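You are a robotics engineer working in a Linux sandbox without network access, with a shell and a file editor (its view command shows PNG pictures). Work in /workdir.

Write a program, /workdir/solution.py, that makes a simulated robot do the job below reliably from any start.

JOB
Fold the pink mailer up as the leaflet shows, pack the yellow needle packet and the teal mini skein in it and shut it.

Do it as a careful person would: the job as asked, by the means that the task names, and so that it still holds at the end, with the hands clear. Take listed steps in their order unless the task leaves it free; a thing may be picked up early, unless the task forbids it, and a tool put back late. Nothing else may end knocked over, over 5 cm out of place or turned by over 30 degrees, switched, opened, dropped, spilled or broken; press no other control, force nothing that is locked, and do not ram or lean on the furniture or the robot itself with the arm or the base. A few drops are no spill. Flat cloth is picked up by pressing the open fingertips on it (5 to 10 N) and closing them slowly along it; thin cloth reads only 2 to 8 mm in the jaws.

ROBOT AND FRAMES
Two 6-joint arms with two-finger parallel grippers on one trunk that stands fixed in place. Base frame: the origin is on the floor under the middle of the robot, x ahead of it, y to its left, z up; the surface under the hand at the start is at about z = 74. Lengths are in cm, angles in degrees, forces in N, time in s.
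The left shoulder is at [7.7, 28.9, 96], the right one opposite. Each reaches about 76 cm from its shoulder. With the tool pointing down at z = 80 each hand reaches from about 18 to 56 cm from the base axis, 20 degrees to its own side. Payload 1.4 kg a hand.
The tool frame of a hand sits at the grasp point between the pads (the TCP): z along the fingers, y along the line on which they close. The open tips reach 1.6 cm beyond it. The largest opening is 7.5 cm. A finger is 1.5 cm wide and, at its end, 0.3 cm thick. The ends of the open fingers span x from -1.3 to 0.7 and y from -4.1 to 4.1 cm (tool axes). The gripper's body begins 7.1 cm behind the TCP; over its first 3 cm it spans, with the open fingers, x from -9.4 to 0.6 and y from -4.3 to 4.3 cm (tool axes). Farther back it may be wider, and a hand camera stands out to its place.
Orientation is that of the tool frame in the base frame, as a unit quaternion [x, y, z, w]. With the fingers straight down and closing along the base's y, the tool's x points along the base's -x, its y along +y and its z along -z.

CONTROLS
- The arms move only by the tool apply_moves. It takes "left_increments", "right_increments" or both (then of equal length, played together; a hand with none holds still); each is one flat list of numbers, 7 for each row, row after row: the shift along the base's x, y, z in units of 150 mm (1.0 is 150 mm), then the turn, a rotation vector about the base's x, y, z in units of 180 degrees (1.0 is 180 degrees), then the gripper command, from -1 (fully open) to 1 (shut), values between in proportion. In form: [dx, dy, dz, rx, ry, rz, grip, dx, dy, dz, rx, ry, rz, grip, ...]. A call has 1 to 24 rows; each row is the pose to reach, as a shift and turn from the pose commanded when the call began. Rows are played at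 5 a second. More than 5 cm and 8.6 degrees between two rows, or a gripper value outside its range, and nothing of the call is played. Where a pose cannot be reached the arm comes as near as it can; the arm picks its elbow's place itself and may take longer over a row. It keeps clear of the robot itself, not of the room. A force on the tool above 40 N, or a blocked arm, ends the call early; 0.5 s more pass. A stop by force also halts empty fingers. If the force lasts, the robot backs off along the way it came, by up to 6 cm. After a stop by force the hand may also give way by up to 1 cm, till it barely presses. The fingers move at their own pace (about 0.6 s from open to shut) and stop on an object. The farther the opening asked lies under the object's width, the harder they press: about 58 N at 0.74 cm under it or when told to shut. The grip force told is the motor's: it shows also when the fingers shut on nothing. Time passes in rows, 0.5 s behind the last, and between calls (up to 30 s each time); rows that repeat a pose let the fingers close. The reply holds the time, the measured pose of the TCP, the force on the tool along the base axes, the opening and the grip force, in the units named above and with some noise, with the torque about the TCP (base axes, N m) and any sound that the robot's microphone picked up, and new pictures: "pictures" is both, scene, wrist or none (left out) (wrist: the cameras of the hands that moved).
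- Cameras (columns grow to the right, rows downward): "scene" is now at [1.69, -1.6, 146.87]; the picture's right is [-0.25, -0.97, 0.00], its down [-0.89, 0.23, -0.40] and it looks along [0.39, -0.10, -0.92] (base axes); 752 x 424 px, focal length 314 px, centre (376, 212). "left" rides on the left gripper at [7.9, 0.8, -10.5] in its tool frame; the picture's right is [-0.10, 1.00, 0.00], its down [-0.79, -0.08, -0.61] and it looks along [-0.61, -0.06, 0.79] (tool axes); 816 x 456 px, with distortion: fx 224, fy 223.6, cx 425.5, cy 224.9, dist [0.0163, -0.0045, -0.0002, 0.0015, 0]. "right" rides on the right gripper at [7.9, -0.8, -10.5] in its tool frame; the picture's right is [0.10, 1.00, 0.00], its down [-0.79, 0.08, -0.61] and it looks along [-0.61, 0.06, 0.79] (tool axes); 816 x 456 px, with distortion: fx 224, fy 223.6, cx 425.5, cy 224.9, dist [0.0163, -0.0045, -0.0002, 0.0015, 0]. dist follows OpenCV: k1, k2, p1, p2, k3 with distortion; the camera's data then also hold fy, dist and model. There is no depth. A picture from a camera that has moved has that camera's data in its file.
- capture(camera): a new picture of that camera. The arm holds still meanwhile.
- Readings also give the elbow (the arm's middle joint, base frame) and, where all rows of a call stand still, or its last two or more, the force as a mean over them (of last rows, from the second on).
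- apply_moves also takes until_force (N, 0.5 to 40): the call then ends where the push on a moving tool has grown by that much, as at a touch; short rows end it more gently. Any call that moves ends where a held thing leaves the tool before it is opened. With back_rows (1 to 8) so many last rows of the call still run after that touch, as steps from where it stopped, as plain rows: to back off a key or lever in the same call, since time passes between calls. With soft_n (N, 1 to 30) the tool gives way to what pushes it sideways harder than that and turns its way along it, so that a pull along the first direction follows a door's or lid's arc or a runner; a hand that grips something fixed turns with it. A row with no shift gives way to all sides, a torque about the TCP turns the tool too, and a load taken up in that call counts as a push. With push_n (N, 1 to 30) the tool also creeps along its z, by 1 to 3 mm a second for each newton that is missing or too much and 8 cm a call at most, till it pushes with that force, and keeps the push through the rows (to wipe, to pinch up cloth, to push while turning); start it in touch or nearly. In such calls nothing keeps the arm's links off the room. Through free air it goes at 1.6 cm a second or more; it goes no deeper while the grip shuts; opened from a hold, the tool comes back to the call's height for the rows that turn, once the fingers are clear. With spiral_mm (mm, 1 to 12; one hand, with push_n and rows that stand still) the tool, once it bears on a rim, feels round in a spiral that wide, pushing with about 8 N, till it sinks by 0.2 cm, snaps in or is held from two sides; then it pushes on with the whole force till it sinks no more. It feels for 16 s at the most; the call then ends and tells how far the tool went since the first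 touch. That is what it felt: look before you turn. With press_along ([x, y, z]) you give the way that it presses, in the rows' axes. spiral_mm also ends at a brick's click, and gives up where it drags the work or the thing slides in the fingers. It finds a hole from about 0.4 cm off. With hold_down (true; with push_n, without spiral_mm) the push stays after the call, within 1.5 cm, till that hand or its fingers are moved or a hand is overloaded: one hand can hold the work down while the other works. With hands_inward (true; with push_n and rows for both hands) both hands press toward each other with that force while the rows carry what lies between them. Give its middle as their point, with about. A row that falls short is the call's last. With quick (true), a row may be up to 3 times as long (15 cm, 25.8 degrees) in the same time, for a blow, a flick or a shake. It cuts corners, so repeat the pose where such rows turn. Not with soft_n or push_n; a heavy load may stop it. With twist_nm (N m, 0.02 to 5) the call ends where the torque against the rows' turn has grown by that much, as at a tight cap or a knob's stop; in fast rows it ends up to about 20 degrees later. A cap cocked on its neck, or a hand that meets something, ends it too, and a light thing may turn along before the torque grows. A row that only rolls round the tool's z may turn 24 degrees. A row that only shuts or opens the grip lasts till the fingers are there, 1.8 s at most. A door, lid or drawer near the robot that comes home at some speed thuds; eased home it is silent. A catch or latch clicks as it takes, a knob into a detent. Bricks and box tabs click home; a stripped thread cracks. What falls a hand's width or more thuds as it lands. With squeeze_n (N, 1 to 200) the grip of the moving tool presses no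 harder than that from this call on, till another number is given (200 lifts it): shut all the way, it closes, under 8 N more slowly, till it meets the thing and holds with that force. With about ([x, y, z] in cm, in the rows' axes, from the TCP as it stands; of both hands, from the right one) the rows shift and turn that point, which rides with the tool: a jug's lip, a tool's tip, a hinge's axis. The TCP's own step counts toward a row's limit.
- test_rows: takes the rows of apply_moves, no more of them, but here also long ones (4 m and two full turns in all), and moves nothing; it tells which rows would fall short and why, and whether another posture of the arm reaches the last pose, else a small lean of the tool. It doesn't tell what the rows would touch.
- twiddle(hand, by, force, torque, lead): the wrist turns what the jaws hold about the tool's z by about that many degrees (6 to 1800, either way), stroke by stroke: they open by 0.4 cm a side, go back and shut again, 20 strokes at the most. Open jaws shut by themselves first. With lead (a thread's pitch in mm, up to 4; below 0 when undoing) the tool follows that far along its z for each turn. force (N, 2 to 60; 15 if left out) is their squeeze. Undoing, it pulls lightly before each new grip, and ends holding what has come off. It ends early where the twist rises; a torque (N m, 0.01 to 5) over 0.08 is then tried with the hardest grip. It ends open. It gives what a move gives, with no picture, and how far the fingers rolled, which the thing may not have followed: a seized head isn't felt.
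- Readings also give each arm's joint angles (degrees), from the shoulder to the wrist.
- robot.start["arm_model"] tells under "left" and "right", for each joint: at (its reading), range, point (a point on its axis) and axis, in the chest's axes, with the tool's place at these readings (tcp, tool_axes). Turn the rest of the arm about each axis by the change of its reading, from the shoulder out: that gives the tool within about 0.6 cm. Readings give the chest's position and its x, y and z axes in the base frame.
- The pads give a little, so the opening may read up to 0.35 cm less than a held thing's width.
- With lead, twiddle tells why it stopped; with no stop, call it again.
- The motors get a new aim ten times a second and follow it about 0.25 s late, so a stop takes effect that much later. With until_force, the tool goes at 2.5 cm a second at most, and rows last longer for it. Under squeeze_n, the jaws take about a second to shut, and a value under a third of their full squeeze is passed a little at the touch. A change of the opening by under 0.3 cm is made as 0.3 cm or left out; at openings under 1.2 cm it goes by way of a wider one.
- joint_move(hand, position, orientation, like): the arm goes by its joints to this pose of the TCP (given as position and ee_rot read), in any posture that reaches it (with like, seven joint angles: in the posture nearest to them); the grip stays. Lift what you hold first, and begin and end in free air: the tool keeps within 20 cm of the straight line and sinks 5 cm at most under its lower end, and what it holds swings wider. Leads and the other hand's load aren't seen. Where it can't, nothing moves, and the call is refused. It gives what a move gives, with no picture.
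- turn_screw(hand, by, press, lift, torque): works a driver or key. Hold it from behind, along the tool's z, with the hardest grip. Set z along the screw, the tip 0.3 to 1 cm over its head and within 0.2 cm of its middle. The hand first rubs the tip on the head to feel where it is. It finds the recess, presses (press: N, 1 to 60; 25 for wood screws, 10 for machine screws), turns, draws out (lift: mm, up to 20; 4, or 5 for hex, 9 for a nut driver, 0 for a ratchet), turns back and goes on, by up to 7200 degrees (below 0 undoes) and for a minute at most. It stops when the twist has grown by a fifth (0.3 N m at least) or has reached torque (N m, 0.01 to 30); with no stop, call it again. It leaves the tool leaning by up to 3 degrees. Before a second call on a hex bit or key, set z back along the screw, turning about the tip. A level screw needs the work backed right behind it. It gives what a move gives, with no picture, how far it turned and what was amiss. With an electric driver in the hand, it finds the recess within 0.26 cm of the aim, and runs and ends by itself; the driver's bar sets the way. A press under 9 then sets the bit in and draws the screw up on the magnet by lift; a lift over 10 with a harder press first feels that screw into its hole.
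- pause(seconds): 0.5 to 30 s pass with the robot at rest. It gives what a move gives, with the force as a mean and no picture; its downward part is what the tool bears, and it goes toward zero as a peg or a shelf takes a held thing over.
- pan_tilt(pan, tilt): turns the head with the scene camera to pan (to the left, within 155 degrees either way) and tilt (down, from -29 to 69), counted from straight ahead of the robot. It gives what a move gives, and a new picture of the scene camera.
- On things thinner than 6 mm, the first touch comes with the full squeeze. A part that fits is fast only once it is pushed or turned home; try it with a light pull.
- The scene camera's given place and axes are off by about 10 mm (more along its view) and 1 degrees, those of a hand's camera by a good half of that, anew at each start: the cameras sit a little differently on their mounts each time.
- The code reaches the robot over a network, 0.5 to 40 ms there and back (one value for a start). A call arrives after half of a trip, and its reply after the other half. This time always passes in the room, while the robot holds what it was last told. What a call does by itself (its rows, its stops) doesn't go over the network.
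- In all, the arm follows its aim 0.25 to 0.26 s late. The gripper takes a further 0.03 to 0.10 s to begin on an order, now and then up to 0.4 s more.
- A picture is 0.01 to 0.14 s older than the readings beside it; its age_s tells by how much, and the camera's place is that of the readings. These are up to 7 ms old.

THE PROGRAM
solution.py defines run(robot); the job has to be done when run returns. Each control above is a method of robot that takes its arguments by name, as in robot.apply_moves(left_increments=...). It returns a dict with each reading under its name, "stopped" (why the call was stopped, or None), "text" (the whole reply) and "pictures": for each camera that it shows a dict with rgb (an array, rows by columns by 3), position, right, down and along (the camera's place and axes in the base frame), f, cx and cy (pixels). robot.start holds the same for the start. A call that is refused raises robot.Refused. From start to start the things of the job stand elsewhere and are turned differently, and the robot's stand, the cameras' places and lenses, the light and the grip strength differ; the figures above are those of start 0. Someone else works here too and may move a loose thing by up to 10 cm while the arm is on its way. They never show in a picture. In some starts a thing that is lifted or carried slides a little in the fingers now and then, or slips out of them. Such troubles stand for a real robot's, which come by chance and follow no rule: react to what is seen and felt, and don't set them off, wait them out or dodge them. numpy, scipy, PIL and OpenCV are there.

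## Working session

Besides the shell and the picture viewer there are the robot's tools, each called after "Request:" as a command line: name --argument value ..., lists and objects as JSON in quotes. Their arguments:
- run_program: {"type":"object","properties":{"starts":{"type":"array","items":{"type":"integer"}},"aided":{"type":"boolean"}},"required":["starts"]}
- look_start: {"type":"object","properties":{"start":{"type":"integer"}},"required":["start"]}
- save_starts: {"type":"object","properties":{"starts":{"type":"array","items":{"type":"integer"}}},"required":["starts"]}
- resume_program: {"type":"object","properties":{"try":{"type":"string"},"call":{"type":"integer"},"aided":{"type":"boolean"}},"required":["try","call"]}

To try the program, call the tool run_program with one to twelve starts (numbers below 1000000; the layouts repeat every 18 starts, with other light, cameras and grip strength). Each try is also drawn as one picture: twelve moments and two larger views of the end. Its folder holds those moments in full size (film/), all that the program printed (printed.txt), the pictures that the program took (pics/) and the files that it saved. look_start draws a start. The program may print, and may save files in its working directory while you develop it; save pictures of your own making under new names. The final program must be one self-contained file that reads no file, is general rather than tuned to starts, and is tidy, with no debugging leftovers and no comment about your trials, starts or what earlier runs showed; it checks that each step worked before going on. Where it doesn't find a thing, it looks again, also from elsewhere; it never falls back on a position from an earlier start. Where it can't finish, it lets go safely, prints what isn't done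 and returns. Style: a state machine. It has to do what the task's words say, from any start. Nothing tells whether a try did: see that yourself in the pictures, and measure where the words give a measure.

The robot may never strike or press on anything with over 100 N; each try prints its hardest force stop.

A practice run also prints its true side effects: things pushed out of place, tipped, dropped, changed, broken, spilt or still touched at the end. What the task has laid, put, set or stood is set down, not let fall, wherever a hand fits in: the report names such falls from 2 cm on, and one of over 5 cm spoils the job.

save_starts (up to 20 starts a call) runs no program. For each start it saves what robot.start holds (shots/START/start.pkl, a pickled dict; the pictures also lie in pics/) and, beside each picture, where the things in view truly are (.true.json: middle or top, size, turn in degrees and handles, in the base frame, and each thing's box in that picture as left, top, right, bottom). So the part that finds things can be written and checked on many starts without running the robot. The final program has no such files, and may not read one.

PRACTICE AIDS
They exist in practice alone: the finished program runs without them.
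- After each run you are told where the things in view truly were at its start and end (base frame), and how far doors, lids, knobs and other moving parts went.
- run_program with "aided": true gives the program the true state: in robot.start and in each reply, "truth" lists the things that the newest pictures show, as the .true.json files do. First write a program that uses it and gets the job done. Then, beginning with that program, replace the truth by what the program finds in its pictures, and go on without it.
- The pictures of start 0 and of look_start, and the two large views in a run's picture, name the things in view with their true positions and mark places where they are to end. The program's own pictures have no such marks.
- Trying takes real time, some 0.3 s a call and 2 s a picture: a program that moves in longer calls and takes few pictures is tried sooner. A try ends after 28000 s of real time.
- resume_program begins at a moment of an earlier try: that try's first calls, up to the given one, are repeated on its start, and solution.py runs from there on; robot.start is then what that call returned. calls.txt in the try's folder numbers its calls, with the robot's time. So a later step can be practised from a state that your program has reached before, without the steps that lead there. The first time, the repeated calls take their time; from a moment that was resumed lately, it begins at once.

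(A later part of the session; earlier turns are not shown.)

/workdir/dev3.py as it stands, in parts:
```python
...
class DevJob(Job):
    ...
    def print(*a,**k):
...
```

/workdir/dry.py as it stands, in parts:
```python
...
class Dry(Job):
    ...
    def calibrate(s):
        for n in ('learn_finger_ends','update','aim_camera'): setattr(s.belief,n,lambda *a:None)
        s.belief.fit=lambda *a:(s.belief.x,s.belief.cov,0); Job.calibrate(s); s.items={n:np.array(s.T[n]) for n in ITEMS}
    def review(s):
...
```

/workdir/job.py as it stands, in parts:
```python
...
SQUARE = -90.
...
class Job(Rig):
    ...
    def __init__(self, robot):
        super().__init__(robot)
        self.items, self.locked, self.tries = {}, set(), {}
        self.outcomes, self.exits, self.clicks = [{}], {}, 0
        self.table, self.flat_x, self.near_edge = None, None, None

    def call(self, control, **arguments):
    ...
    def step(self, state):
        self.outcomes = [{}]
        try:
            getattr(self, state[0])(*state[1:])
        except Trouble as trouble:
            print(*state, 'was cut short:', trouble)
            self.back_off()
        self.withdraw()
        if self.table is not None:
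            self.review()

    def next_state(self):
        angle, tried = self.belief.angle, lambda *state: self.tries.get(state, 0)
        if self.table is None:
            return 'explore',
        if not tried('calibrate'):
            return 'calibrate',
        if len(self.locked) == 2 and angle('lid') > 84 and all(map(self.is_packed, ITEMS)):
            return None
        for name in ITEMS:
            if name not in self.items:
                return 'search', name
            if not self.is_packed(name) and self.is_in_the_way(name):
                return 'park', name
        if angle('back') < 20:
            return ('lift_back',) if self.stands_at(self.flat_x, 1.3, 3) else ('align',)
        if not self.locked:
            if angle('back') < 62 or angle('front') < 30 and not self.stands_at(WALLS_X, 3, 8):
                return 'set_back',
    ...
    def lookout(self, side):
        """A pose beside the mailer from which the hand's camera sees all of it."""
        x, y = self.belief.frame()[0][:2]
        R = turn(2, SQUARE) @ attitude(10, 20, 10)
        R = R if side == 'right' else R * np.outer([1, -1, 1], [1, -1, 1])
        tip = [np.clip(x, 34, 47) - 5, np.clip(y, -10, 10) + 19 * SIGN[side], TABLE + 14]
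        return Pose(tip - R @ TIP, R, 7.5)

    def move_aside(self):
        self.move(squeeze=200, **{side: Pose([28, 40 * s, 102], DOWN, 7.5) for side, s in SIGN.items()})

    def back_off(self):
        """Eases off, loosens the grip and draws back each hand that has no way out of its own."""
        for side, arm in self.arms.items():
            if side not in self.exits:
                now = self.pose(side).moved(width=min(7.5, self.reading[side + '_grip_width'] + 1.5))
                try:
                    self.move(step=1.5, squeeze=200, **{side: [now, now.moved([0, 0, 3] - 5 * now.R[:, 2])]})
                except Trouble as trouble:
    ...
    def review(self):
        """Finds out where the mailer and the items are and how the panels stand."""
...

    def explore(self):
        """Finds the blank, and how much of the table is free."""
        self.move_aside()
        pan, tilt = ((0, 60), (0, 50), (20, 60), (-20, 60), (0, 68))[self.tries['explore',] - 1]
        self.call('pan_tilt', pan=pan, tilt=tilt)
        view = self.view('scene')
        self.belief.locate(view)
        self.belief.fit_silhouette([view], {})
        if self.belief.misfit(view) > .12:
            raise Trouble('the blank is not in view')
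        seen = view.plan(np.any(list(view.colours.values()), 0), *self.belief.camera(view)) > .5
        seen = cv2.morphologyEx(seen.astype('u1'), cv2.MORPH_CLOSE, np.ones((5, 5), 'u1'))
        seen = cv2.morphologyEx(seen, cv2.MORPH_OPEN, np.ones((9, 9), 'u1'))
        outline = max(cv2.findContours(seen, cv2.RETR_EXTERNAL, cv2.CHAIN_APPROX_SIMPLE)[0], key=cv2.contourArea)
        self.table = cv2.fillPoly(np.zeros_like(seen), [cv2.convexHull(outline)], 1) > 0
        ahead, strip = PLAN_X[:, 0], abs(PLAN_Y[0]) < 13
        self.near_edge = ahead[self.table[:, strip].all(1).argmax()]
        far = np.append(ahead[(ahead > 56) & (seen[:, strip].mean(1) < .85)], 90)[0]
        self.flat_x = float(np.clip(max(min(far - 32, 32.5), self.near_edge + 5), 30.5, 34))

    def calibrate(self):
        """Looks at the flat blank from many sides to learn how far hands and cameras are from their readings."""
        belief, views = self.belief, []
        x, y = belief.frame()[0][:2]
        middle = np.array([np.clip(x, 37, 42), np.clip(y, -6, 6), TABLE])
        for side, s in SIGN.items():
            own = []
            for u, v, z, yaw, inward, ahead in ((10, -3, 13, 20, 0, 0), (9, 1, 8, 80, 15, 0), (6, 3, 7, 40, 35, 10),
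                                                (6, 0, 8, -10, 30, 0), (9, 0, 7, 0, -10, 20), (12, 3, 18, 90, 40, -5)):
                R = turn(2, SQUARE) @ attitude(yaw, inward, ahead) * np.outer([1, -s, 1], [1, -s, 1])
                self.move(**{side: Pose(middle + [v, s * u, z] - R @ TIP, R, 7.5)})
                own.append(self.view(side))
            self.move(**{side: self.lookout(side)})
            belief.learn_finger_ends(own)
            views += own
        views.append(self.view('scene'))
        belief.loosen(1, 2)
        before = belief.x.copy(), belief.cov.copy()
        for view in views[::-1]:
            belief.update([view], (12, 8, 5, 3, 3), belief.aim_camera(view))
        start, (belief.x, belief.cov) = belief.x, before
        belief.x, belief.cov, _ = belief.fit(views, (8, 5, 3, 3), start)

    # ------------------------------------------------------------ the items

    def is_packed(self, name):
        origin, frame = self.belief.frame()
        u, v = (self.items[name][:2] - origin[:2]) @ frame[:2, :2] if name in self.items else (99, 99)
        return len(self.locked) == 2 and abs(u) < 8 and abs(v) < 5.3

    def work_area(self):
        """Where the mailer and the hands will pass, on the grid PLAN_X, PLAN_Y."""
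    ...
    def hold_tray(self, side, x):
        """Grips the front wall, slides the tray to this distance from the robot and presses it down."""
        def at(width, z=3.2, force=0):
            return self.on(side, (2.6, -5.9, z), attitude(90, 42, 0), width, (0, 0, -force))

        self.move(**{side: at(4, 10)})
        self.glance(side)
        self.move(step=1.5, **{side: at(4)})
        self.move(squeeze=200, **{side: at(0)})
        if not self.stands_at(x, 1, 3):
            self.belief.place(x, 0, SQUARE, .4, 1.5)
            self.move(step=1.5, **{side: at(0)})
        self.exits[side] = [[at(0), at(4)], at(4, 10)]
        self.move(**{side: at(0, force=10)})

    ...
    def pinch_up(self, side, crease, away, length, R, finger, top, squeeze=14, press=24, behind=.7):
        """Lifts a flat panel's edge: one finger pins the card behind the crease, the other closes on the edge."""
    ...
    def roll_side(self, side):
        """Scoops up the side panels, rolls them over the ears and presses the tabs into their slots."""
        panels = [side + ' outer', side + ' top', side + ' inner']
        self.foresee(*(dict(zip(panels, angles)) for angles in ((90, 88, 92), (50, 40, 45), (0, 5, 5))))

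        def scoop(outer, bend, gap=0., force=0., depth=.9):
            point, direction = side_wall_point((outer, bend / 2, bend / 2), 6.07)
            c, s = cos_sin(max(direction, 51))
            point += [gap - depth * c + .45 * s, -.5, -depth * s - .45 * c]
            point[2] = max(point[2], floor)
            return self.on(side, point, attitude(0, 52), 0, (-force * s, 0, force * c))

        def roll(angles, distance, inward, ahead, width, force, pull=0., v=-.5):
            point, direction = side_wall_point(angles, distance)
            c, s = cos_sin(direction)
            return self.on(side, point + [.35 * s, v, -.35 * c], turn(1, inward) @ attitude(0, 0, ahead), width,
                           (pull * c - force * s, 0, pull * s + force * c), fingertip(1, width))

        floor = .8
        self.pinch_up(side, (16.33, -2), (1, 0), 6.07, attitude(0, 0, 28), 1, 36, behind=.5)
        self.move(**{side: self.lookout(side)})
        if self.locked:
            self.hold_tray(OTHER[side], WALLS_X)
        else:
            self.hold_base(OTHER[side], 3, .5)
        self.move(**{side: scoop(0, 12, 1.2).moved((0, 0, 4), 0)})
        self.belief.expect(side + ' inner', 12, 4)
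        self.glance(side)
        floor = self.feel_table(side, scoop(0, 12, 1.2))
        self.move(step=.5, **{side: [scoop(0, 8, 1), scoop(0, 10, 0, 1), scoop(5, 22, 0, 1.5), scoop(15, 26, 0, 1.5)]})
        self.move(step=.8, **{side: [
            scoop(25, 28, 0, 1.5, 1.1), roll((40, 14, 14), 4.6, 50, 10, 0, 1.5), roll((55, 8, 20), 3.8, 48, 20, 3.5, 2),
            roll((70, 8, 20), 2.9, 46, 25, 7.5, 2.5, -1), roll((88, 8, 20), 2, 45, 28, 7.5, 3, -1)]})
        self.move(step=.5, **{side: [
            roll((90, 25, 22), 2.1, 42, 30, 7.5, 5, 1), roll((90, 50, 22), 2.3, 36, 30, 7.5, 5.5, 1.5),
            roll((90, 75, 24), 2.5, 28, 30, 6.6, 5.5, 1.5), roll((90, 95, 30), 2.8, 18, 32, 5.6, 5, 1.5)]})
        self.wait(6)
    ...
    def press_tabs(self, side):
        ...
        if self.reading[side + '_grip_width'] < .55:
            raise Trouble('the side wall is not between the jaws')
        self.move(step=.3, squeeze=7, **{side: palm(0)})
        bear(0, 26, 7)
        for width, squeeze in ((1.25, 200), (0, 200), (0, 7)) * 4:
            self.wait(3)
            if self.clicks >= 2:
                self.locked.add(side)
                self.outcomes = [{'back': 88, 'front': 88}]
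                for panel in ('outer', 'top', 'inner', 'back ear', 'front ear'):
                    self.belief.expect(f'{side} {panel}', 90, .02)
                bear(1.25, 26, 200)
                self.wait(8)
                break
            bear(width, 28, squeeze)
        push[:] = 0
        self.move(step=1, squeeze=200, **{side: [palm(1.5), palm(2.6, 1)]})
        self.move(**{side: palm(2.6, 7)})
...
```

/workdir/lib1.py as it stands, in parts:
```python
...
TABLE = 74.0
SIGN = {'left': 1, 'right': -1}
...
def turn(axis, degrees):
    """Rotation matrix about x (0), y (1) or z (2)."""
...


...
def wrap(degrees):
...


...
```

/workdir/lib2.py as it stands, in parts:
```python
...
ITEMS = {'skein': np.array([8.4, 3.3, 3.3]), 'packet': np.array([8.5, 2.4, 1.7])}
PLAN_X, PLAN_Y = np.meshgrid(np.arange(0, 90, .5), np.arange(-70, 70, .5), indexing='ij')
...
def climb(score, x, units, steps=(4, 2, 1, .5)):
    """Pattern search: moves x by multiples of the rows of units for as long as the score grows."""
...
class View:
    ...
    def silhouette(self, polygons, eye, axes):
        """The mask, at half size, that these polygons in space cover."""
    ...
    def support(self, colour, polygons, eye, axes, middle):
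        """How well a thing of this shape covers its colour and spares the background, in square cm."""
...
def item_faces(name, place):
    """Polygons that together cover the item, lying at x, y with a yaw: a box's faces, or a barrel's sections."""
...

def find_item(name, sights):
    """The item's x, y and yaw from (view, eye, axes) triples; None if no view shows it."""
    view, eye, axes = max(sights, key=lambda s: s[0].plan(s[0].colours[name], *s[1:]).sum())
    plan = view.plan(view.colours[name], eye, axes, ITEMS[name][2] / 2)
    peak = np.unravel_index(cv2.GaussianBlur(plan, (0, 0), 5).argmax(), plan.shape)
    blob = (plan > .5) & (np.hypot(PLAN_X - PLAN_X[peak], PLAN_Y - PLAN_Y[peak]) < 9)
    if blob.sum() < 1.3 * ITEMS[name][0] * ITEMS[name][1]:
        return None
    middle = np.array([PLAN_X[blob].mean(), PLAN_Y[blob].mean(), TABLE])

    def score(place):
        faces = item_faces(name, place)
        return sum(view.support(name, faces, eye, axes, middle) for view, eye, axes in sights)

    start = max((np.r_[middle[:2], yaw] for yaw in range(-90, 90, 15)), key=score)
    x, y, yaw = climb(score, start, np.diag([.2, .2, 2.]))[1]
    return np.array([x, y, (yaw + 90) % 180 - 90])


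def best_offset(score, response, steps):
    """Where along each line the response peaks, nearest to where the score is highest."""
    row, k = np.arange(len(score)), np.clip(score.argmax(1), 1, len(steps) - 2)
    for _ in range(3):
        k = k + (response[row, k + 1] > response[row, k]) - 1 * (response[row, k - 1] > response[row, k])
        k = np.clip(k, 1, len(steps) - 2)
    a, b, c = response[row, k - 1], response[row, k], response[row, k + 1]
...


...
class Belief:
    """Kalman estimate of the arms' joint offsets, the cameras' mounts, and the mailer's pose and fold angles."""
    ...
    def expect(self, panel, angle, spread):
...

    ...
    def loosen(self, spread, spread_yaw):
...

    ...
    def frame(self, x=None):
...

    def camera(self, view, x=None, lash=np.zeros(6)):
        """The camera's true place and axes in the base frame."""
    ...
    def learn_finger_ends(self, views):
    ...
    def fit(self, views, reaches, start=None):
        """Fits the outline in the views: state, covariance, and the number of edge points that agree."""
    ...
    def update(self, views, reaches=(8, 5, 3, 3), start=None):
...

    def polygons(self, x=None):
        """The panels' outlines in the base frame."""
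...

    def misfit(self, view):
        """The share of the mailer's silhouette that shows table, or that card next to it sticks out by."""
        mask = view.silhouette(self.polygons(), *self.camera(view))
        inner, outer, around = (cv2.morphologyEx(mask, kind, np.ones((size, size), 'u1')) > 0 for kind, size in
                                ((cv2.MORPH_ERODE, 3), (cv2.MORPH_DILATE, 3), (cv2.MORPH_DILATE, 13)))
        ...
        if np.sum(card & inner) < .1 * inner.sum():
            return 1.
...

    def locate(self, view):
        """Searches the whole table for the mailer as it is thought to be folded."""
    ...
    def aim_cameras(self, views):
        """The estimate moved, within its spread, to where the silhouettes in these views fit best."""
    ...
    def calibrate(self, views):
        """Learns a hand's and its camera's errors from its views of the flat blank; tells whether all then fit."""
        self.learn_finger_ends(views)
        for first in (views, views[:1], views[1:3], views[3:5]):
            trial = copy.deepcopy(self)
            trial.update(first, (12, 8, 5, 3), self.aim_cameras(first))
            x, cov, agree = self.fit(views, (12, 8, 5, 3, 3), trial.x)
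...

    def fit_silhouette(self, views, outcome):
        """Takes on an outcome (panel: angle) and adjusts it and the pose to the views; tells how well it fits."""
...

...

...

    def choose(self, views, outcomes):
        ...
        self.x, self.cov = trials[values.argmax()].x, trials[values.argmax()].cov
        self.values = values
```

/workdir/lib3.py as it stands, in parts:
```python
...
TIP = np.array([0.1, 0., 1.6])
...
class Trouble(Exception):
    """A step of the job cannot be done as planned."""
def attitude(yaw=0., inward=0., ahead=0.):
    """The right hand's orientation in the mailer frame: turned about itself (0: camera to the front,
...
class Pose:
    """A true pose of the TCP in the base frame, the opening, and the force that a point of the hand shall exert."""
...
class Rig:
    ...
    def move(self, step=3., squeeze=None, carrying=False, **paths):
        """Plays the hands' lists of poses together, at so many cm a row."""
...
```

```bash
cd /workdir && python3 - <<'E'
s=open('lib2.py').read()
old=s[s.index("        self.learn_finger_ends(views)\n        for first"):s.index("    def fit_silhouette(")]
new='''        self.learn_finger_ends(views)
        return self.update(views, (12, 8, 5, 3, 3), self.aim_cameras(views)) > 80 * len(views)

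'''
s=s.replace(old,new).replace("        self.values = values\n","")
old=s[s.index("def find_item("):s.index("def best_offset(")]
new='''def item_support(name, place, sights):
    faces = item_faces(name, place)
    return sum(view.support(name, faces, eye, axes, faces[0][0]) for view, eye, axes in sights)


def find_item(name, sights):
    """The item's x, y and yaw from (view, eye, axes) triples; None if no view shows it."""
    places = []
    for view, eye, axes in sights:
        plan = view.plan(view.colours[name], eye, axes, ITEMS[name][2] / 2)
        peak = np.unravel_index(cv2.GaussianBlur(plan, (0, 0), 5).argmax(), plan.shape)
        blob = (plan > .5) & (np.hypot(PLAN_X - PLAN_X[peak], PLAN_Y - PLAN_Y[peak]) < 9)
        if blob.sum() > 1.3 * ITEMS[name][0] * ITEMS[name][1]:
            places += [np.array([PLAN_X[blob].mean(), PLAN_Y[blob].mean(), yaw]) for yaw in range(-90, 90, 15)]
    if not places:
        return None

    def score(place):
        return item_support(name, place, sights)

    x, y, yaw = climb(score, max(places, key=score), np.diag([.2, .2, 2.]))[1]
    return np.array([x, y, (yaw + 90) % 180 - 90])


'''
s=s.replace(old,new); open('lib2.py','w').write(s)

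s=open('job.py').read()
s=s.replace("""        self.table, self.flat_x, self.near_edge = None, None, None
""","""        self.table, self.flat_x, self.near_edge, self.calibrated = None, None, None, False
""").replace("""        if self.table is not None:
            self.review()""","""        if self.calibrated:
            self.review()""").replace("if not tried('calibrate'):","if not self.calibrated:")
old=s[s.index("        for name in ITEMS:\n            place = find_item(name, [(views[0]"):s.index("    def explore(")]
new='''        sights = [(view, *belief.camera(view)) for view in views]
        for name in ITEMS:
            place, known = find_item(name, sights), self.items.get(name)
            if place is not None and (known is None or
                                      item_support(name, place, sights) > item_support(name, known, sights) + 6):
                self.items[name] = place

    def glance(self, camera):
        """Looks again just before a touch."""
        belief, view = self.belief, self.view(camera)
        start, before = None, belief.frame()[0]
        belief.loosen(.2, .5)
        if belief.misfit(view) > .06:
            belief.loosen(1, 2)
            start = belief.aim_cameras([view])
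        x, cov, _ = belief.fit([view], (8, 5, 3, 3), start)
        if belief.misfit(view, x) > .12 or np.linalg.norm(belief.frame(x)[0] - before) > 2:
            raise Trouble('the mailer is no longer where it was')
        belief.x, belief.cov = x, cov

'''
s=s.replace(old,new)
s=s.replace("""        self.belief.locate(view)
        self.belief.fit_silhouette([view], {})
""","""        self.belief = Belief()
        self.belief.locate(view)
        self.belief.fit_silhouette([view], {})
        self.belief.update([view], (12, 8, 5, 3, 3))
""")
old=s[s.index("        belief, views = self.belief, []"):s.index("    # ------------------------------------------------------------ the items")]
new='''        x, y = self.belief.frame()[0][:2]
        middle = np.array([np.clip(x, 37, 42), np.clip(y, -6, 6), TABLE])
        for side, s in SIGN.items():
            views = []
            for u, v, z, yaw, inward, ahead in ((10, -3, 13, 20, 0, 0), (9, 1, 8, 80, 15, 0), (6, 3, 7, 40, 35, 10),
                                                (6, 0, 8, -10, 30, 0), (9, 0, 7, 0, -10, 20), (12, 3, 18, 90, 40, -5)):
                R = turn(2, SQUARE) @ attitude(yaw, inward, ahead) * np.outer([1, -s, 1], [1, -s, 1])
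                self.move(**{side: Pose(middle + [v, s * u, z] - R @ TIP, R, 7.5)})
                views.append(self.view(side))
            self.move(**{side: self.lookout(side)})
            if not self.belief.calibrate(views):
                self.belief, self.table = Belief(), None
                raise Trouble(f'the views of the {side} hand do not fit together')
        self.calibrated = True

'''
s=s.replace(old,new)
s=s.replace("""                self.outcomes = [{'back': 88, 'front': 88}]
""","""                self.outcomes = [{}]
                self.belief.expect('front', 89.5, .02)
                self.belief.expect('back', 88, 1)
""")
s=s.replace("""        self.pinch_up(side, (16.33, -2), (1, 0), 6.07, attitude(0, 0, 28), 1, 36, behind=.5)
        self.move(**{side: self.lookout(side)})
""","""        if sum(map(self.belief.angle, panels)) < 8:
            self.pinch_up(side, (16.33, -2), (1, 0), 6.07, attitude(0, 0, 28), 1, 36, behind=.5)
            self.belief.expect(side + ' inner', 12, 4)
            self.move(**{side: self.lookout(side)})
""").replace("""        self.belief.expect(side + ' inner', 12, 4)
        self.glance(side)
""","""        self.glance(side)
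""").replace("(50, 40, 45), (0, 5, 5))","(55, 35, 35), (0, 0, 12))")
open('job.py','w').write(s)
s=open('lib2.py').read()
s=s.replace("""    def misfit(self, view):""","""    def misfit(self, view, x=None):""").replace("mask = view.silhouette(self.polygons(), *self.camera(view))\n        inner","mask = view.silhouette(self.polygons(x), *self.camera(view, x))\n        inner")
open('lib2.py','w').write(s)
s=open('dry.py').read()
s=s.replace("""        for n in ('learn_finger_ends','update','aim_camera'): setattr(s.belief,n,lambda *a:None)
        s.belief.fit=lambda *a:(s.belief.x,s.belief.cov,0); Job""","""        s.belief.calibrate=lambda *a:True; Job""")
open('dry.py','w').write(s)
E
python3 dry.py 0 9 | cut -c1-150; cat > t9.py <<'E'
# item finding in the reviews of runs, against the truth
import sys; from pp import *
for name in sys.argv[1:]:
  for d in sorted(glob.glob(f'runs/{name}*')):
    r=Run(d[5:]); items={}; print(d[5:],end=': ')
    for L in r.looks:
        if L['kind']!='review' or L['state'][0] in ('explore',): continue
        B=r.belief(L); B.x=L['after']; V=[r.view(k) for k in range(L['first'],L['first']+3)]; S=[(v,*B.camera(v)) for v in V]; h=r.shots[L['first']+2]
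        for n in ITEMS:
            T=[t for k,t in h['items'].items() if n in k]
            if not T: continue
            T=np.array([*T[0]['centre'][:2],T[0]['yaw']]); p=find_item(n,S)
            if p is None: print(f'{L["state"][0][:4]}:{n[0]}-none',end=' '); continue
            e=p-T; e[2]=wrap(2*e[2])/2
            if abs(e/[1.5,1.5,12]).max()>1: print(f'{L["state"][0][:4]}:{n[0]}{e.round().astype(int)}+{item_support(n,p,S)-item_support(n,T,S):.0f}',end=' ')
    print()
E
(python3 t9.py 073_start7 073_start8 073_start5 > /tmp/o1 & python3 t9.py 073_start10 069_start1 069_start3 > /tmp/o2; wait); cat /tmp/o1 /tmp/o2 | sed 's/\[ */[/g; s/  */ /g'
```

```text
start 0 {'mailer': [27.7, -2.9, -114.0], 'packet': [43.3, -32.3, 119.0], 'skein': [28.7, 20.0, -19.0]}
Done: the mailer is folded, packed and shut.
   ['park skein', 'park packet', 'align']
start 9 {'mailer': [40.9, 14.4, -106.0], 'packet': [25.2, -20.4, -150.0], 'skein': [53.7, 39.8, -22.0]}
Done: the mailer is folded, packed and shut.
   ['park packet', 'align']
073_start7: pack:p[2 0 -3]+14 shut:s-none shut:p-none 
073_start8: 
073_start5: 
073_start10: park:p-none park:p[0 1 -30]+62 shut:s-none shut:p-none 
069_start1: pack:p[1 0 22]+9 shif:p[2 0 7]+11 shut:s-none shut:p-none 
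069_start3: shut:s-none shut:p-none 
```

```bash
cd /workdir
python3 mk.py fix=0 tries=3
```

```text
(no output)
```

Request:
run_program --starts '[4,5,6,8,9,11]' --aided true

```text
start 4: the program ran to its end; ended at 123 s after 99 calls; force stops 0; side effects: kit box lid is still touched; picture: runs/077_start4/film.png
truly, at the start (base frame, cm): pink mailer middle [29.6, 8.3, 74.1], turned -76.0 degrees; yellow needle packet middle [27.3, -31.0, 74.8], turned -89.0 degrees; pink mailer inside top [30.0, 8.4, 74.3], turned -76.0 degrees; teal mini skein middle [34.8, 32.9, 75.7], turned 11.0 degrees; pink mailer left back ear middle [35.5, 21.7, 74.1], turned to 0.0 degrees (shut 90.0, open 0.0); pink mailer left outer wall middle [26.7, 20.5, 74.1], turned to -0.0 degrees (shut 90.0, open 0.0); pink mailer left wall top middle [25.8, 23.9, 74.1], turned to 0.0 degrees (shut 90.0, open 0.0); pink mailer right front ear middle [23.7, -5.0, 74.1], turned to -0.0 degrees (shut 90.0, open 0.0); pink mailer left inner wall middle [25.0, 27.2, 74.1], turned to 0.0 degrees (shut 90.0, open 0.0); pink mailer right outer wall middle [32.6, -3.8, 74.1], turned to -0.0 degrees (shut 90.0, open 0.0); pink mailer right wall top middle [33.4, -7.2, 74.1], turned to 0.0 degrees (shut 90.0, open 0.0); pink mailer left lid wing middle [44.6, 22.8, 74.1], turned to 0.0 degrees (shut 90.0, open 0.0); pink mailer right inner wall middle [34.2, -10.5, 74.1], turned to 0.0 degrees (shut 90.0, open 0.0); pink mailer back wall middle [38.4, 10.5, 74.1], turned to -0.0 degrees (shut 90.0, open 0.0); pink mailer left front ear middle [18.2, 17.5, 74.1], turned to -0.0 degrees (shut 90.0, open 0.0); pink mailer front wall middle [20.8, 6.2, 74.1], turned to 0.0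 degrees (shut 90.0, open 0.0)
truly, at the end (base frame, cm): pink mailer middle [30.3, 0.2, 74.2], turned -87.0 degrees; yellow needle packet middle [36.5, -38.1, 74.8], turned 1.0 degrees; pink mailer inside top [30.7, 0.2, 74.3], turned -87.0 degrees; teal mini skein middle [36.3, 37.3, 75.7], turned 1.0 degrees; pink mailer right lid wing middle [48.8, -9.5, 74.2], turned to 0.2 degrees (shut 90.0, open 0.0); pink mailer right back ear middle [39.7, -11.0, 74.2], turned to 0.2 degrees (shut 90.0, open 0.0); pink mailer lid middle [48.2, 1.0, 74.1], turned to 0.0 degrees (shut 90.0, open 0.0); pink mailer tuck flap middle [56.8, 1.4, 74.2], turned to 0.1 degrees (shut 90.0, open 0.0); pink mailer back wall middle [39.4, 0.6, 74.2], turned to -0.0 degrees (shut 90.0, open 0.0); pink mailer left inner wall middle [29.4, 19.6, 74.2], turned to -0.0 degrees (shut 90.0, open 0.0); pink mailer left wall top middle [29.6, 16.2, 74.2], turned to -0.0 degrees (shut 90.0, open 0.0); pink mailer left outer wall middle [29.8, 12.7, 74.2], turned to 0.0 degrees (shut 90.0, open 0.0); pink mailer right outer wall middle [30.9, -12.3, 74.2], turned to 0.0 degrees (shut 90.0, open 0.0); pink mailer left front ear middle [20.9, 11.4, 74.2], turned to 0.1 degrees (shut 90.0, open 0.0); pink mailer right wall top middle [31.0, -15.8, 74.2], turned to -0.1 degrees (shut 90.0, open 0.0); pink mailer left back ear middle [38.7, 12.2, 74.2], turned to 0.1 degrees (shut 90.0, open 0.0)
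truly, parts that move: pink mailer left back ear turns from 90 (shut) to 0 (open) degrees: 0 at the start, 0 to 0.1 on the way, 0.1 at the end; pink mailer left outer wall turns from 90 (shut) to 0 (open) degrees: -0 at the start, -0 to -0 on the way, 0 at the end; pink mailer left wall top turns from 90 (shut) to 0 (open) degrees: 0 at the start, 0 to 0 on the way, -0 at the end; pink mailer right front ear turns from 90 (shut) to 0 (open) degrees: -0 at the start, -0 to -0 on the way, 0 at the end; pink mailer left inner wall turns from 90 (shut) to 0 (open) degrees: 0 at the start, 0 to 0 on the way, -0 at the end; pink mailer right outer wall turns from 90 (shut) to 0 (open) degrees: -0 at the start, -0 to -0 on the way, 0 at the end; pink mailer right wall top turns from 90 (shut) to 0 (open) degrees: 0 at the start, -0.2 to 0 on the way, -0.1 at the end; pink mailer left lid wing turns from 90 (shut) to 0 (open) degrees: 0 at the start, 0 to 0.1 on the way, 0.1 at the end
CRASH (rows, squeeze, carrying)
    ~~~~~~~~~^^^^^^^^^^^^^^^^^^^^^^^^^
  File "solution.py", lin

start 5: the program ran to its end; ended at 124 s after 99 calls; force stops 0; side effects: kit box lid is still touched; picture: runs/077_start5/film.png
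truly, at the start (base frame, cm): pink mailer middle [42.8, 6.5, 74.1], turned -79.0 degrees; yellow needle packet middle [42.2, -33.4, 74.8], turned -81.0 degrees; pink mailer inside top [43.2, 6.5, 74.3], turned -79.0 degrees; teal mini skein middle [39.0, 33.6, 75.7], turned -26.0 degrees; pink mailer left front ear middle [31.9, 16.2, 74.1], turned to -0.0 degrees (shut 90.0, open 0.0); pink mailer left wall top middle [39.8, 22.2, 74.1], turned to 0.0 degrees (shut 90.0, open 0.0); pink mailer left outer wall middle [40.5, 18.8, 74.1], turned to -0.0 degrees (shut 90.0, open 0.0); pink mailer left inner wall middle [39.2, 25.5, 74.1], turned to 0.0 degrees (shut 90.0, open 0.0); pink mailer left back ear middle [49.4, 19.6, 74.1], turned to 0.0 degrees (shut 90.0, open 0.0); pink mailer front wall middle [34.0, 4.8, 74.1], turned to 0.0 degrees (shut 90.0, open 0.0); pink mailer back wall middle [51.7, 8.2, 74.1], turned to -0.0 degrees (shut 90.0, open 0.0); pink mailer left lid wing middle [58.6, 20.2, 74.1], turned to 0.0 degrees (shut 90.0, open 0.0); pink mailer right front ear middle [36.2, -6.6, 74.1], turned to -0.0 degrees (shut 90.0, open 0.0); pink mailer right outer wall middle [45.2, -5.8, 74.1], turned to -0.0 degrees (shut 90.0, open 0.0); pink mailer lid middle [60.5, 9.8, 74.1], turned to -0.0 degrees (shut 90.0, open 0.0); pink mailer right back ear middle [53.8, -3.3, 74.1], turned to 0.0 degrees (shut 90.0, open 0.0)
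truly, at the end (base frame, cm): pink mailer middle [34.3, 0.6, 74.2], turned -87.0 degrees; yellow needle packet middle [37.7, -37.5, 74.8], turned 0.0 degrees; pink mailer inside top [34.7, 0.6, 74.3], turned -87.0 degrees; teal mini skein middle [37.3, 38.1, 75.7], turned 1.0 degrees; pink mailer right lid wing middle [52.8, -9.1, 74.2], turned to 0.3 degrees (shut 90.0, open 0.0); pink mailer right back ear middle [43.8, -10.6, 74.2], turned to 0.1 degrees (shut 90.0, open 0.0); pink mailer lid middle [52.3, 1.5, 74.1], turned to 0.0 degrees (shut 90.0, open 0.0); pink mailer tuck flap middle [60.8, 1.9, 74.2], turned to 0.2 degrees (shut 90.0, open 0.0); pink mailer back wall middle [43.4, 1.0, 74.2], turned to -0.0 degrees (shut 90.0, open 0.0); pink mailer left inner wall middle [33.4, 20.0, 74.2], turned to 0.0 degrees (shut 90.0, open 0.0); pink mailer left wall top middle [33.6, 16.6, 74.2], turned to 0.1 degrees (shut 90.0, open 0.0); pink mailer left outer wall middle [33.7, 13.1, 74.2], turned to 0.0 degrees (shut 90.0, open 0.0); pink mailer left front ear middle [24.9, 11.8, 74.2], turned to 0.1 degrees (shut 90.0, open 0.0); pink mailer right outer wall middle [34.9, -11.9, 74.2], turned to 0.0 degrees (shut 90.0, open 0.0); pink mailer right wall top middle [35.1, -15.4, 74.2], turned to 0.5 degrees (shut 90.0, open 0.0); pink mailer right inner wall middle [35.3, -18.8, 74.2], turned to -0.0 degrees (shut 90.0, open 0.0)
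truly, parts that move: pink mailer left front ear turns from 90 (shut) to 0 (open) degrees: -0 at the start, -0 to 0.1 on the way, 0.1 at the end; pink mailer left wall top turns from 90 (shut) to 0 (open) degrees: 0 at the start, 0 to 0.1 on the way, 0.1 at the end; pink mailer left outer wall turns from 90 (shut) to 0 (open) degrees: -0 at the start, -0 to -0 on the way, 0 at the end; pink mailer left inner wall turns from 90 (shut) to 0 (open) degrees: 0 at the start, 0 to 0 on the way, 0 at the end; pink mailer left back ear turns from 90 (shut) to 0 (open) degrees: 0 at the start, 0 to 0.1 on the way, 0.1 at the end; pink mailer front wall turns from 90 (shut) to 0 (open) degrees: 0 at the start, 0 to 0.1 on the way, 0.1 at the end; pink mailer back wall turns from 90 (shut) to 0 (open) degrees: -0 at the start, -0 to -0 on the way, -0 at the end; pink mailer left lid wing turns from 90 (shut) to 0 (open) degrees: 0 at the start, 0 to 0 on the way, 0 at the end
CRASH (rows, squeeze, carrying)
    ~~~~~~~~~^^^^^^^^^^^^^^^^^^^^^^^^^
  File "solution.py", lin

start 6: the program ran to its end; ended at 116 s after 96 calls; force stops 0; side effects: kit box lid is still touched; picture: runs/077_start6/film.png
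truly, at the start (base frame, cm): pink mailer middle [42.3, -0.2, 74.1], turned -72.0 degrees; yellow needle packet middle [32.3, -41.0, 74.8], turned -42.0 degrees; pink mailer inside top [42.7, -0.1, 74.3], turned -72.0 degrees; teal mini skein middle [47.6, 26.1, 75.7], turned -33.0 degrees; pink mailer left front ear middle [30.3, 8.1, 74.1], turned to -0.0 degrees (shut 90.0, open 0.0); pink mailer right front ear middle [37.4, -14.0, 74.1], turned to -0.0 degrees (shut 90.0, open 0.0); pink mailer left outer wall middle [38.5, 11.7, 74.1], turned to -0.0 degrees (shut 90.0, open 0.0); pink mailer left wall top middle [37.4, 15.0, 74.1], turned to 0.0 degrees (shut 90.0, open 0.0); pink mailer left inner wall middle [36.4, 18.3, 74.1], turned to 0.0 degrees (shut 90.0, open 0.0); pink mailer front wall middle [33.8, -3.0, 74.1], turned to 0.0 degrees (shut 90.0, open 0.0); pink mailer right outer wall middle [46.2, -12.1, 74.1], turned to -0.0 degrees (shut 90.0, open 0.0); pink mailer right wall top middle [47.3, -15.4, 74.1], turned to 0.0 degrees (shut 90.0, open 0.0); pink mailer right inner wall middle [48.3, -18.7, 74.1], turned to 0.0 degrees (shut 90.0, open 0.0); pink mailer left back ear middle [47.3, 13.6, 74.1], turned to 0.0 degrees (shut 90.0, open 0.0); pink mailer back wall middle [51.0, 2.6, 74.1], turned to -0.0 degrees (shut 90.0, open 0.0); pink mailer right back ear middle [54.4, -8.5, 74.1], turned to 0.0 degrees (shut 90.0, open 0.0)
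truly, at the end (base frame, cm): pink mailer middle [33.3, -0.7, 74.2], turned -88.0 degrees; yellow needle packet middle [32.3, -41.0, 74.8], turned -42.0 degrees; pink mailer inside top [33.7, -0.7, 74.3], turned -88.0 degrees; teal mini skein middle [37.0, 36.9, 75.7], turned 0.0 degrees; pink mailer right lid wing middle [51.7, -10.6, 74.2], turned to 0.3 degrees (shut 90.0, open 0.0); pink mailer right back ear middle [42.6, -12.0, 74.2], turned to 0.1 degrees (shut 90.0, open 0.0); pink mailer lid middle [51.2, -0.1, 74.1], turned to 0.0 degrees (shut 90.0, open 0.0); pink mailer tuck flap middle [59.7, 0.2, 74.2], turned to 0.2 degrees (shut 90.0, open 0.0); pink mailer back wall middle [42.3, -0.4, 74.2], turned to -0.1 degrees (shut 90.0, open 0.0); pink mailer left inner wall middle [32.6, 18.7, 74.2], turned to -0.0 degrees (shut 90.0, open 0.0); pink mailer left wall top middle [32.7, 15.2, 74.2], turned to 0.4 degrees (shut 90.0, open 0.0); pink mailer left outer wall middle [32.8, 11.8, 74.2], turned to -0.0 degrees (shut 90.0, open 0.0); pink mailer left front ear middle [23.9, 10.6, 74.2], turned to 0.0 degrees (shut 90.0, open 0.0); pink mailer right outer wall middle [33.7, -13.2, 74.2], turned to 0.0 degrees (shut 90.0, open 0.0); pink mailer right wall top middle [33.9, -16.7, 74.2], turned to 0.2 degrees (shut 90.0, open 0.0); pink mailer right inner wall middle [34.0, -20.1, 74.2], turned to -0.0 degrees (shut 90.0, open 0.0)
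truly, parts that move: pink mailer left front ear turns from 90 (shut) to 0 (open) degrees: -0 at the start, -0 to -0 on the way, 0 at the end; pink mailer right front ear turns from 90 (shut) to 0 (open) degrees: -0 at the start, -0 to -0 on the way, 0 at the end; pink mailer left outer wall turns from 90 (shut) to 0 (open) degrees: -0 at the start, -0.1 to -0 on the way, -0 at the end; pink mailer left wall top turns from 90 (shut) to 0 (open) degrees: 0 at the start, 0 to 0.4 on the way, 0.4 at the end; pink mailer left inner wall turns from 90 (shut) to 0 (open) degrees: 0 at the start, 0 to 0 on the way, -0 at the end; pink mailer front wall turns from 90 (shut) to 0 (open) degrees: 0 at the start, 0 to 0.1 on the way, 0.1 at the end; pink mailer right outer wall turns from 90 (shut) to 0 (open) degrees: -0 at the start, -0 to -0 on the way, 0 at the end; pink mailer right wall top turns from 90 (shut) to 0 (open) degrees: 0 at the start, 0 to 0.2 on the way, 0.2 at the end
CRASH (rows, squeeze, carrying)
    ~~~~~~~~~^^^^^^^^^^^^^^^^^^^^^^^^^
  File "solution.py", lin

start 8: the program ran to its end; ended at 126 s after 99 calls; force stops 0; side effects: kit box lid is still touched; picture: runs/077_start8/film.png
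truly, at the start (base frame, cm): pink mailer middle [37.1, -2.2, 74.1], turned -121.0 degrees; yellow needle packet middle [47.2, -37.4, 74.8], turned 99.0 degrees; pink mailer inside top [37.4, -2.5, 74.3], turned -121.0 degrees; teal mini skein middle [35.7, 25.6, 75.7], turned -24.0 degrees; pink mailer right back ear middle [38.6, -16.8, 74.1], turned to 0.0 degrees (shut 90.0, open 0.0); pink mailer right outer wall middle [30.6, -12.9, 74.1], turned to -0.0 degrees (shut 90.0, open 0.0); pink mailer right wall top middle [28.7, -15.9, 74.1], turned to 0.0 degrees (shut 90.0, open 0.0); pink mailer right inner wall middle [27.0, -18.8, 74.1], turned to 0.0 degrees (shut 90.0, open 0.0); pink mailer back wall middle [44.8, -7.0, 74.1], turned to -0.0 degrees (shut 90.0, open 0.0); pink mailer right lid wing middle [47.0, -20.6, 74.1], turned to 0.0 degrees (shut 90.0, open 0.0); pink mailer right front ear middle [23.4, -7.5, 74.1], turned to -0.0 degrees (shut 90.0, open 0.0); pink mailer front wall middle [29.3, 2.4, 74.1], turned to 0.0 degrees (shut 90.0, open 0.0); pink mailer left front ear middle [35.5, 12.3, 74.1], turned to -0.0 degrees (shut 90.0, open 0.0); pink mailer lid middle [52.4, -11.6, 74.1], turned to -0.0 degrees (shut 90.0, open 0.0); pink mailer left outer wall middle [43.6, 8.4, 74.1], turned to -0.0 degrees (shut 90.0, open 0.0); pink mailer left wall top middle [45.4, 11.4, 74.1], turned to 0.0 degrees (shut 90.0, open 0.0)
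truly, at the end (base frame, cm): pink mailer middle [32.7, 0.5, 74.2], turned -93.0 degrees; yellow needle packet middle [36.2, -37.5, 74.8], turned -179.0 degrees; pink mailer inside top [33.1, 0.5, 74.3], turned -93.0 degrees; teal mini skein middle [36.6, 37.8, 75.7], turned 6.0 degrees; pink mailer right lid wing middle [50.2, -10.8, 74.2], turned to 0.2 degrees (shut 90.0, open 0.0); pink mailer right back ear middle [41.0, -11.5, 74.2], turned to 0.1 degrees (shut 90.0, open 0.0); pink mailer lid middle [50.6, -0.3, 74.1], turned to 0.0 degrees (shut 90.0, open 0.0); pink mailer tuck flap middle [59.1, -0.7, 74.2], turned to 0.2 degrees (shut 90.0, open 0.0); pink mailer back wall middle [41.7, 0.1, 74.2], turned to -0.0 degrees (shut 90.0, open 0.0); pink mailer left inner wall middle [33.6, 19.9, 74.2], turned to -0.0 degrees (shut 90.0, open 0.0); pink mailer left wall top middle [33.4, 16.5, 74.2], turned to 0.5 degrees (shut 90.0, open 0.0); pink mailer left front ear middle [24.3, 12.5, 74.2], turned to 0.0 degrees (shut 90.0, open 0.0); pink mailer left outer wall middle [33.3, 13.0, 74.2], turned to -0.0 degrees (shut 90.0, open 0.0); pink mailer right outer wall middle [32.1, -12.0, 74.1], turned to 0.0 degrees (shut 90.0, open 0.0); pink mailer right wall top middle [31.9, -15.5, 74.2], turned to 0.2 degrees (shut 90.0, open 0.0); pink mailer right inner wall middle [31.8, -18.9, 74.2], turned to -0.0 degrees (shut 90.0, open 0.0)
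truly, parts that move: pink mailer right back ear turns from 90 (shut) to 0 (open) degrees: 0 at the start, 0 to 0.1 on the way, 0.1 at the end; pink mailer right outer wall turns from 90 (shut) to 0 (open) degrees: -0 at the start, -0 to -0 on the way, 0 at the end; pink mailer right wall top turns from 90 (shut) to 0 (open) degrees: 0 at the start, 0 to 0.2 on the way, 0.2 at the end; pink mailer right inner wall turns from 90 (shut) to 0 (open) degrees: 0 at the start, 0 to 0 on the way, -0 at the end; pink mailer back wall turns from 90 (shut) to 0 (open) degrees: -0 at the start, -0 to -0 on the way, -0 at the end; pink mailer right lid wing turns from 90 (shut) to 0 (open) degrees: 0 at the start, 0 to 0.2 on the way, 0.2 at the end; pink mailer right front ear turns from 90 (shut) to 0 (open) degrees: -0 at the start, -0 to -0 on the way, 0 at the end; pink mailer front wall turns from 90 (shut) to 0 (open) degrees: 0 at the start, 0 to 0.1 on the way, 0.1 at the end
CRASH (rows, squeeze, carrying)
    ~~~~~~~~~^^^^^^^^^^^^^^^^^^^^^^^^^
  File "solution.py", lin

start 9: the program ran to its end; ended at 122 s after 96 calls; force stops 0; side effects: kit box lid is still touched; picture: runs/077_start9/film.png
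truly, at the start (base frame, cm): pink mailer middle [40.9, 14.4, 74.1], turned -106.0 degrees; yellow needle packet middle [25.2, -20.4, 74.8], turned -150.0 degrees; pink mailer inside top [41.3, 14.3, 74.3], turned -106.0 degrees; teal mini skein middle [53.7, 39.8, 75.7], turned -22.0 degrees; pink mailer right front ear middle [29.1, 5.8, 74.1], turned to -0.0 degrees (shut 90.0, open 0.0); pink mailer right inner wall middle [35.4, -4.2, 74.1], turned to 0.0 degrees (shut 90.0, open 0.0); pink mailer right wall top middle [36.4, -0.9, 74.1], turned to 0.0 degrees (shut 90.0, open 0.0); pink mailer right outer wall middle [37.4, 2.4, 74.1], turned to -0.0 degrees (shut 90.0, open 0.0); pink mailer right back ear middle [46.2, 0.8, 74.1], turned to 0.0 degrees (shut 90.0, open 0.0); pink mailer front wall middle [32.2, 17.0, 74.1], turned to 0.0 degrees (shut 90.0, open 0.0); pink mailer back wall middle [49.6, 11.9, 74.1], turned to -0.0 degrees (shut 90.0, open 0.0); pink mailer right lid wing middle [55.2, -0.8, 74.1], turned to 0.0 degrees (shut 90.0, open 0.0); pink mailer left front ear middle [35.6, 28.1, 74.1], turned to -0.0 degrees (shut 90.0, open 0.0); pink mailer lid middle [58.1, 9.4, 74.1], turned to -0.0 degrees (shut 90.0, open 0.0); pink mailer left outer wall middle [44.4, 26.4, 74.1], turned to -0.0 degrees (shut 90.0, open 0.0); pink mailer left inner wall middle [46.4, 33.0, 74.1], turned to 0.0 degrees (shut 90.0, open 0.0)
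truly, at the end (base frame, cm): pink mailer middle [32.7, 0.5, 74.2], turned -91.0 degrees; yellow needle packet middle [37.7, -37.6, 74.8], turned -180.0 degrees; pink mailer inside top [33.1, 0.5, 74.3], turned -91.0 degrees; teal mini skein middle [53.7, 39.8, 75.7], turned -22.0 degrees; pink mailer right lid wing middle [50.6, -10.3, 74.2], turned to 0.3 degrees (shut 90.0, open 0.0); pink mailer right back ear middle [41.5, -11.2, 74.2], turned to 0.3 degrees (shut 90.0, open 0.0); pink mailer lid middle [50.6, 0.3, 74.1], turned to 0.0 degrees (shut 90.0, open 0.0); pink mailer tuck flap middle [59.2, 0.2, 74.2], turned to 0.2 degrees (shut 90.0, open 0.0); pink mailer back wall middle [41.8, 0.4, 74.2], turned to -0.0 degrees (shut 90.0, open 0.0); pink mailer left inner wall middle [32.9, 19.9, 74.2], turned to 0.0 degrees (shut 90.0, open 0.0); pink mailer left wall top middle [32.9, 16.5, 74.2], turned to 0.2 degrees (shut 90.0, open 0.0); pink mailer left outer wall middle [32.8, 13.0, 74.2], turned to -0.0 degrees (shut 90.0, open 0.0); pink mailer left front ear middle [23.9, 12.2, 74.2], turned to 0.0 degrees (shut 90.0, open 0.0); pink mailer right outer wall middle [32.5, -12.0, 74.2], turned to 0.0 degrees (shut 90.0, open 0.0); pink mailer right wall top middle [32.5, -15.5, 74.2], turned to 0.5 degrees (shut 90.0, open 0.0); pink mailer right inner wall middle [32.5, -18.9, 74.2], turned to -0.0 degrees (shut 90.0, open 0.0)
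truly, parts that move: pink mailer right front ear turns from 90 (shut) to 0 (open) degrees: -0 at the start, -0 to -0 on the way, -0 at the end; pink mailer right inner wall turns from 90 (shut) to 0 (open) degrees: 0 at the start, 0 to 0 on the way, -0 at the end; pink mailer right wall top turns from 90 (shut) to 0 (open) degrees: 0 at the start, 0 to 0.5 on the way, 0.5 at the end; pink mailer right outer wall turns from 90 (shut) to 0 (open) degrees: -0 at the start, -0.1 to 0.1 on the way, 0 at the end; pink mailer right back ear turns from 90 (shut) to 0 (open) degrees: 0 at the start, 0 to 0.3 on the way, 0.3 at the end; pink mailer front wall turns from 90 (shut) to 0 (open) degrees: 0 at the start, 0 to 0.2 on the way, 0.2 at the end; pink mailer back wall turns from 90 (shut) to 0 (open) degrees: -0 at the start, -0 to -0 on the way, -0 at the end; pink mailer right lid wing turns from 90 (shut) to 0 (open) degrees: 0 at the start, 0 to 0.3 on the way, 0.3 at the end
CRASH (rows, squeeze, carrying)
    ~~~~~~~~~^^^^^^^^^^^^^^^^^^^^^^^^^
  File "solution.py", lin

start 11: the program ran to its end; ended at 157 s after 125 calls; force stops 0; side effects: kit box lid is still touched; picture: runs/077_start11/film.png
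truly, at the start (base frame, cm): pink mailer middle [45.9, 5.2, 74.1], turned -154.0 degrees; yellow needle packet middle [40.9, -27.5, 74.8], turned -150.0 degrees; pink mailer inside top [46.1, 4.8, 74.3], turned -154.0 degrees; teal mini skein middle [41.2, 26.1, 75.7], turned -36.0 degrees; pink mailer right inner wall middle [28.4, -3.2, 74.1], turned to 0.0 degrees (shut 90.0, open 0.0); pink mailer right wall top middle [31.5, -1.7, 74.1], turned to 0.0 degrees (shut 90.0, open 0.0); pink mailer right back ear middle [39.3, -7.9, 74.1], turned to 0.0 degrees (shut 90.0, open 0.0); pink mailer right outer wall middle [34.6, -0.2, 74.1], turned to -0.0 degrees (shut 90.0, open 0.0); pink mailer right lid wing middle [44.2, -15.6, 74.1], turned to 0.0 degrees (shut 90.0, open 0.0); pink mailer right front ear middle [31.5, 8.2, 74.1], turned to -0.0 degrees (shut 90.0, open 0.0); pink mailer back wall middle [49.8, -3.0, 74.1], turned to -0.0 degrees (shut 90.0, open 0.0); pink mailer lid middle [53.6, -11.0, 74.1], turned to -0.0 degrees (shut 90.0, open 0.0); pink mailer front wall middle [42.0, 13.3, 74.1], turned to 0.0 degrees (shut 90.0, open 0.0); pink mailer tuck flap middle [57.3, -18.7, 74.1], turned to -0.0 degrees (shut 90.0, open 0.0); pink mailer left back ear middle [60.2, 2.2, 74.1], turned to 0.0 degrees (shut 90.0, open 0.0); pink mailer left lid wing middle [63.2, -6.5, 74.1], turned to 0.0 degrees (shut 90.0, open 0.0)
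truly, at the end (base frame, cm): pink mailer middle [32.6, 0.6, 74.2], turned -91.0 degrees; yellow needle packet middle [36.9, -37.1, 74.8], turned 179.0 degrees; pink mailer inside top [33.0, 0.6, 74.3], turned -91.0 degrees; teal mini skein middle [36.6, 38.4, 75.7], turned 1.0 degrees; pink mailer right lid wing middle [50.5, -10.1, 74.2], turned to 0.3 degrees (shut 90.0, open 0.0); pink mailer right back ear middle [41.4, -11.1, 74.2], turned to 0.1 degrees (shut 90.0, open 0.0); pink mailer lid middle [50.5, 0.4, 74.1], turned to 0.0 degrees (shut 90.0, open 0.0); pink mailer tuck flap middle [59.0, 0.3, 74.2], turned to 0.2 degrees (shut 90.0, open 0.0); pink mailer back wall middle [41.6, 0.5, 74.2], turned to -0.1 degrees (shut 90.0, open 0.0); pink mailer left inner wall middle [32.8, 20.0, 74.2], turned to 0.0 degrees (shut 90.0, open 0.0); pink mailer left wall top middle [32.7, 16.6, 74.2], turned to 0.4 degrees (shut 90.0, open 0.0); pink mailer left outer wall middle [32.7, 13.1, 74.2], turned to -0.0 degrees (shut 90.0, open 0.0); pink mailer left front ear middle [23.8, 12.3, 74.2], turned to 0.1 degrees (shut 90.0, open 0.0); pink mailer right outer wall middle [32.4, -11.9, 74.1], turned to 0.0 degrees (shut 90.0, open 0.0); pink mailer right wall top middle [32.4, -15.4, 74.2], turned to 0.5 degrees (shut 90.0, open 0.0); pink mailer right inner wall middle [32.4, -18.8, 74.2], turned to 0.1 degrees (shut 90.0, open 0.0)
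truly, parts that move: pink mailer right inner wall turns from 90 (shut) to 0 (open) degrees: 0 at the start, 0 to 0.2 on the way, 0.1 at the end; pink mailer right wall top turns from 90 (shut) to 0 (open) degrees: 0 at the start, -0.2 to 0.5 on the way, 0.5 at the end; pink mailer right back ear turns from 90 (shut) to 0 (open) degrees: 0 at the start, 0 to 0.1 on the way, 0.1 at the end; pink mailer right outer wall turns from 90 (shut) to 0 (open) degrees: -0 at the start, -0.1 to -0 on the way, 0 at the end; pink mailer right lid wing turns from 90 (shut) to 0 (open) degrees: 0 at the start, 0 to 0.3 on the way, 0.3 at the end; pink mailer right front ear turns from 90 (shut) to 0 (open) degrees: -0 at the start, -0 to -0 on the way, 0 at the end; pink mailer back wall turns from 90 (shut) to 0 (open) degrees: -0 at the start, -0.1 to -0 on the way, -0.1 at the end; pink mailer lid turns from 90 (shut) to 0 (open) degrees: -0 at the start, -0 to -0 on the way, 0 at the end
CRASH (rows, squeeze, carrying)
    ~~~~~~~~~^^^^^^^^^^^^^^^^^^^^^^^^^
  File "solution.py", lin
```

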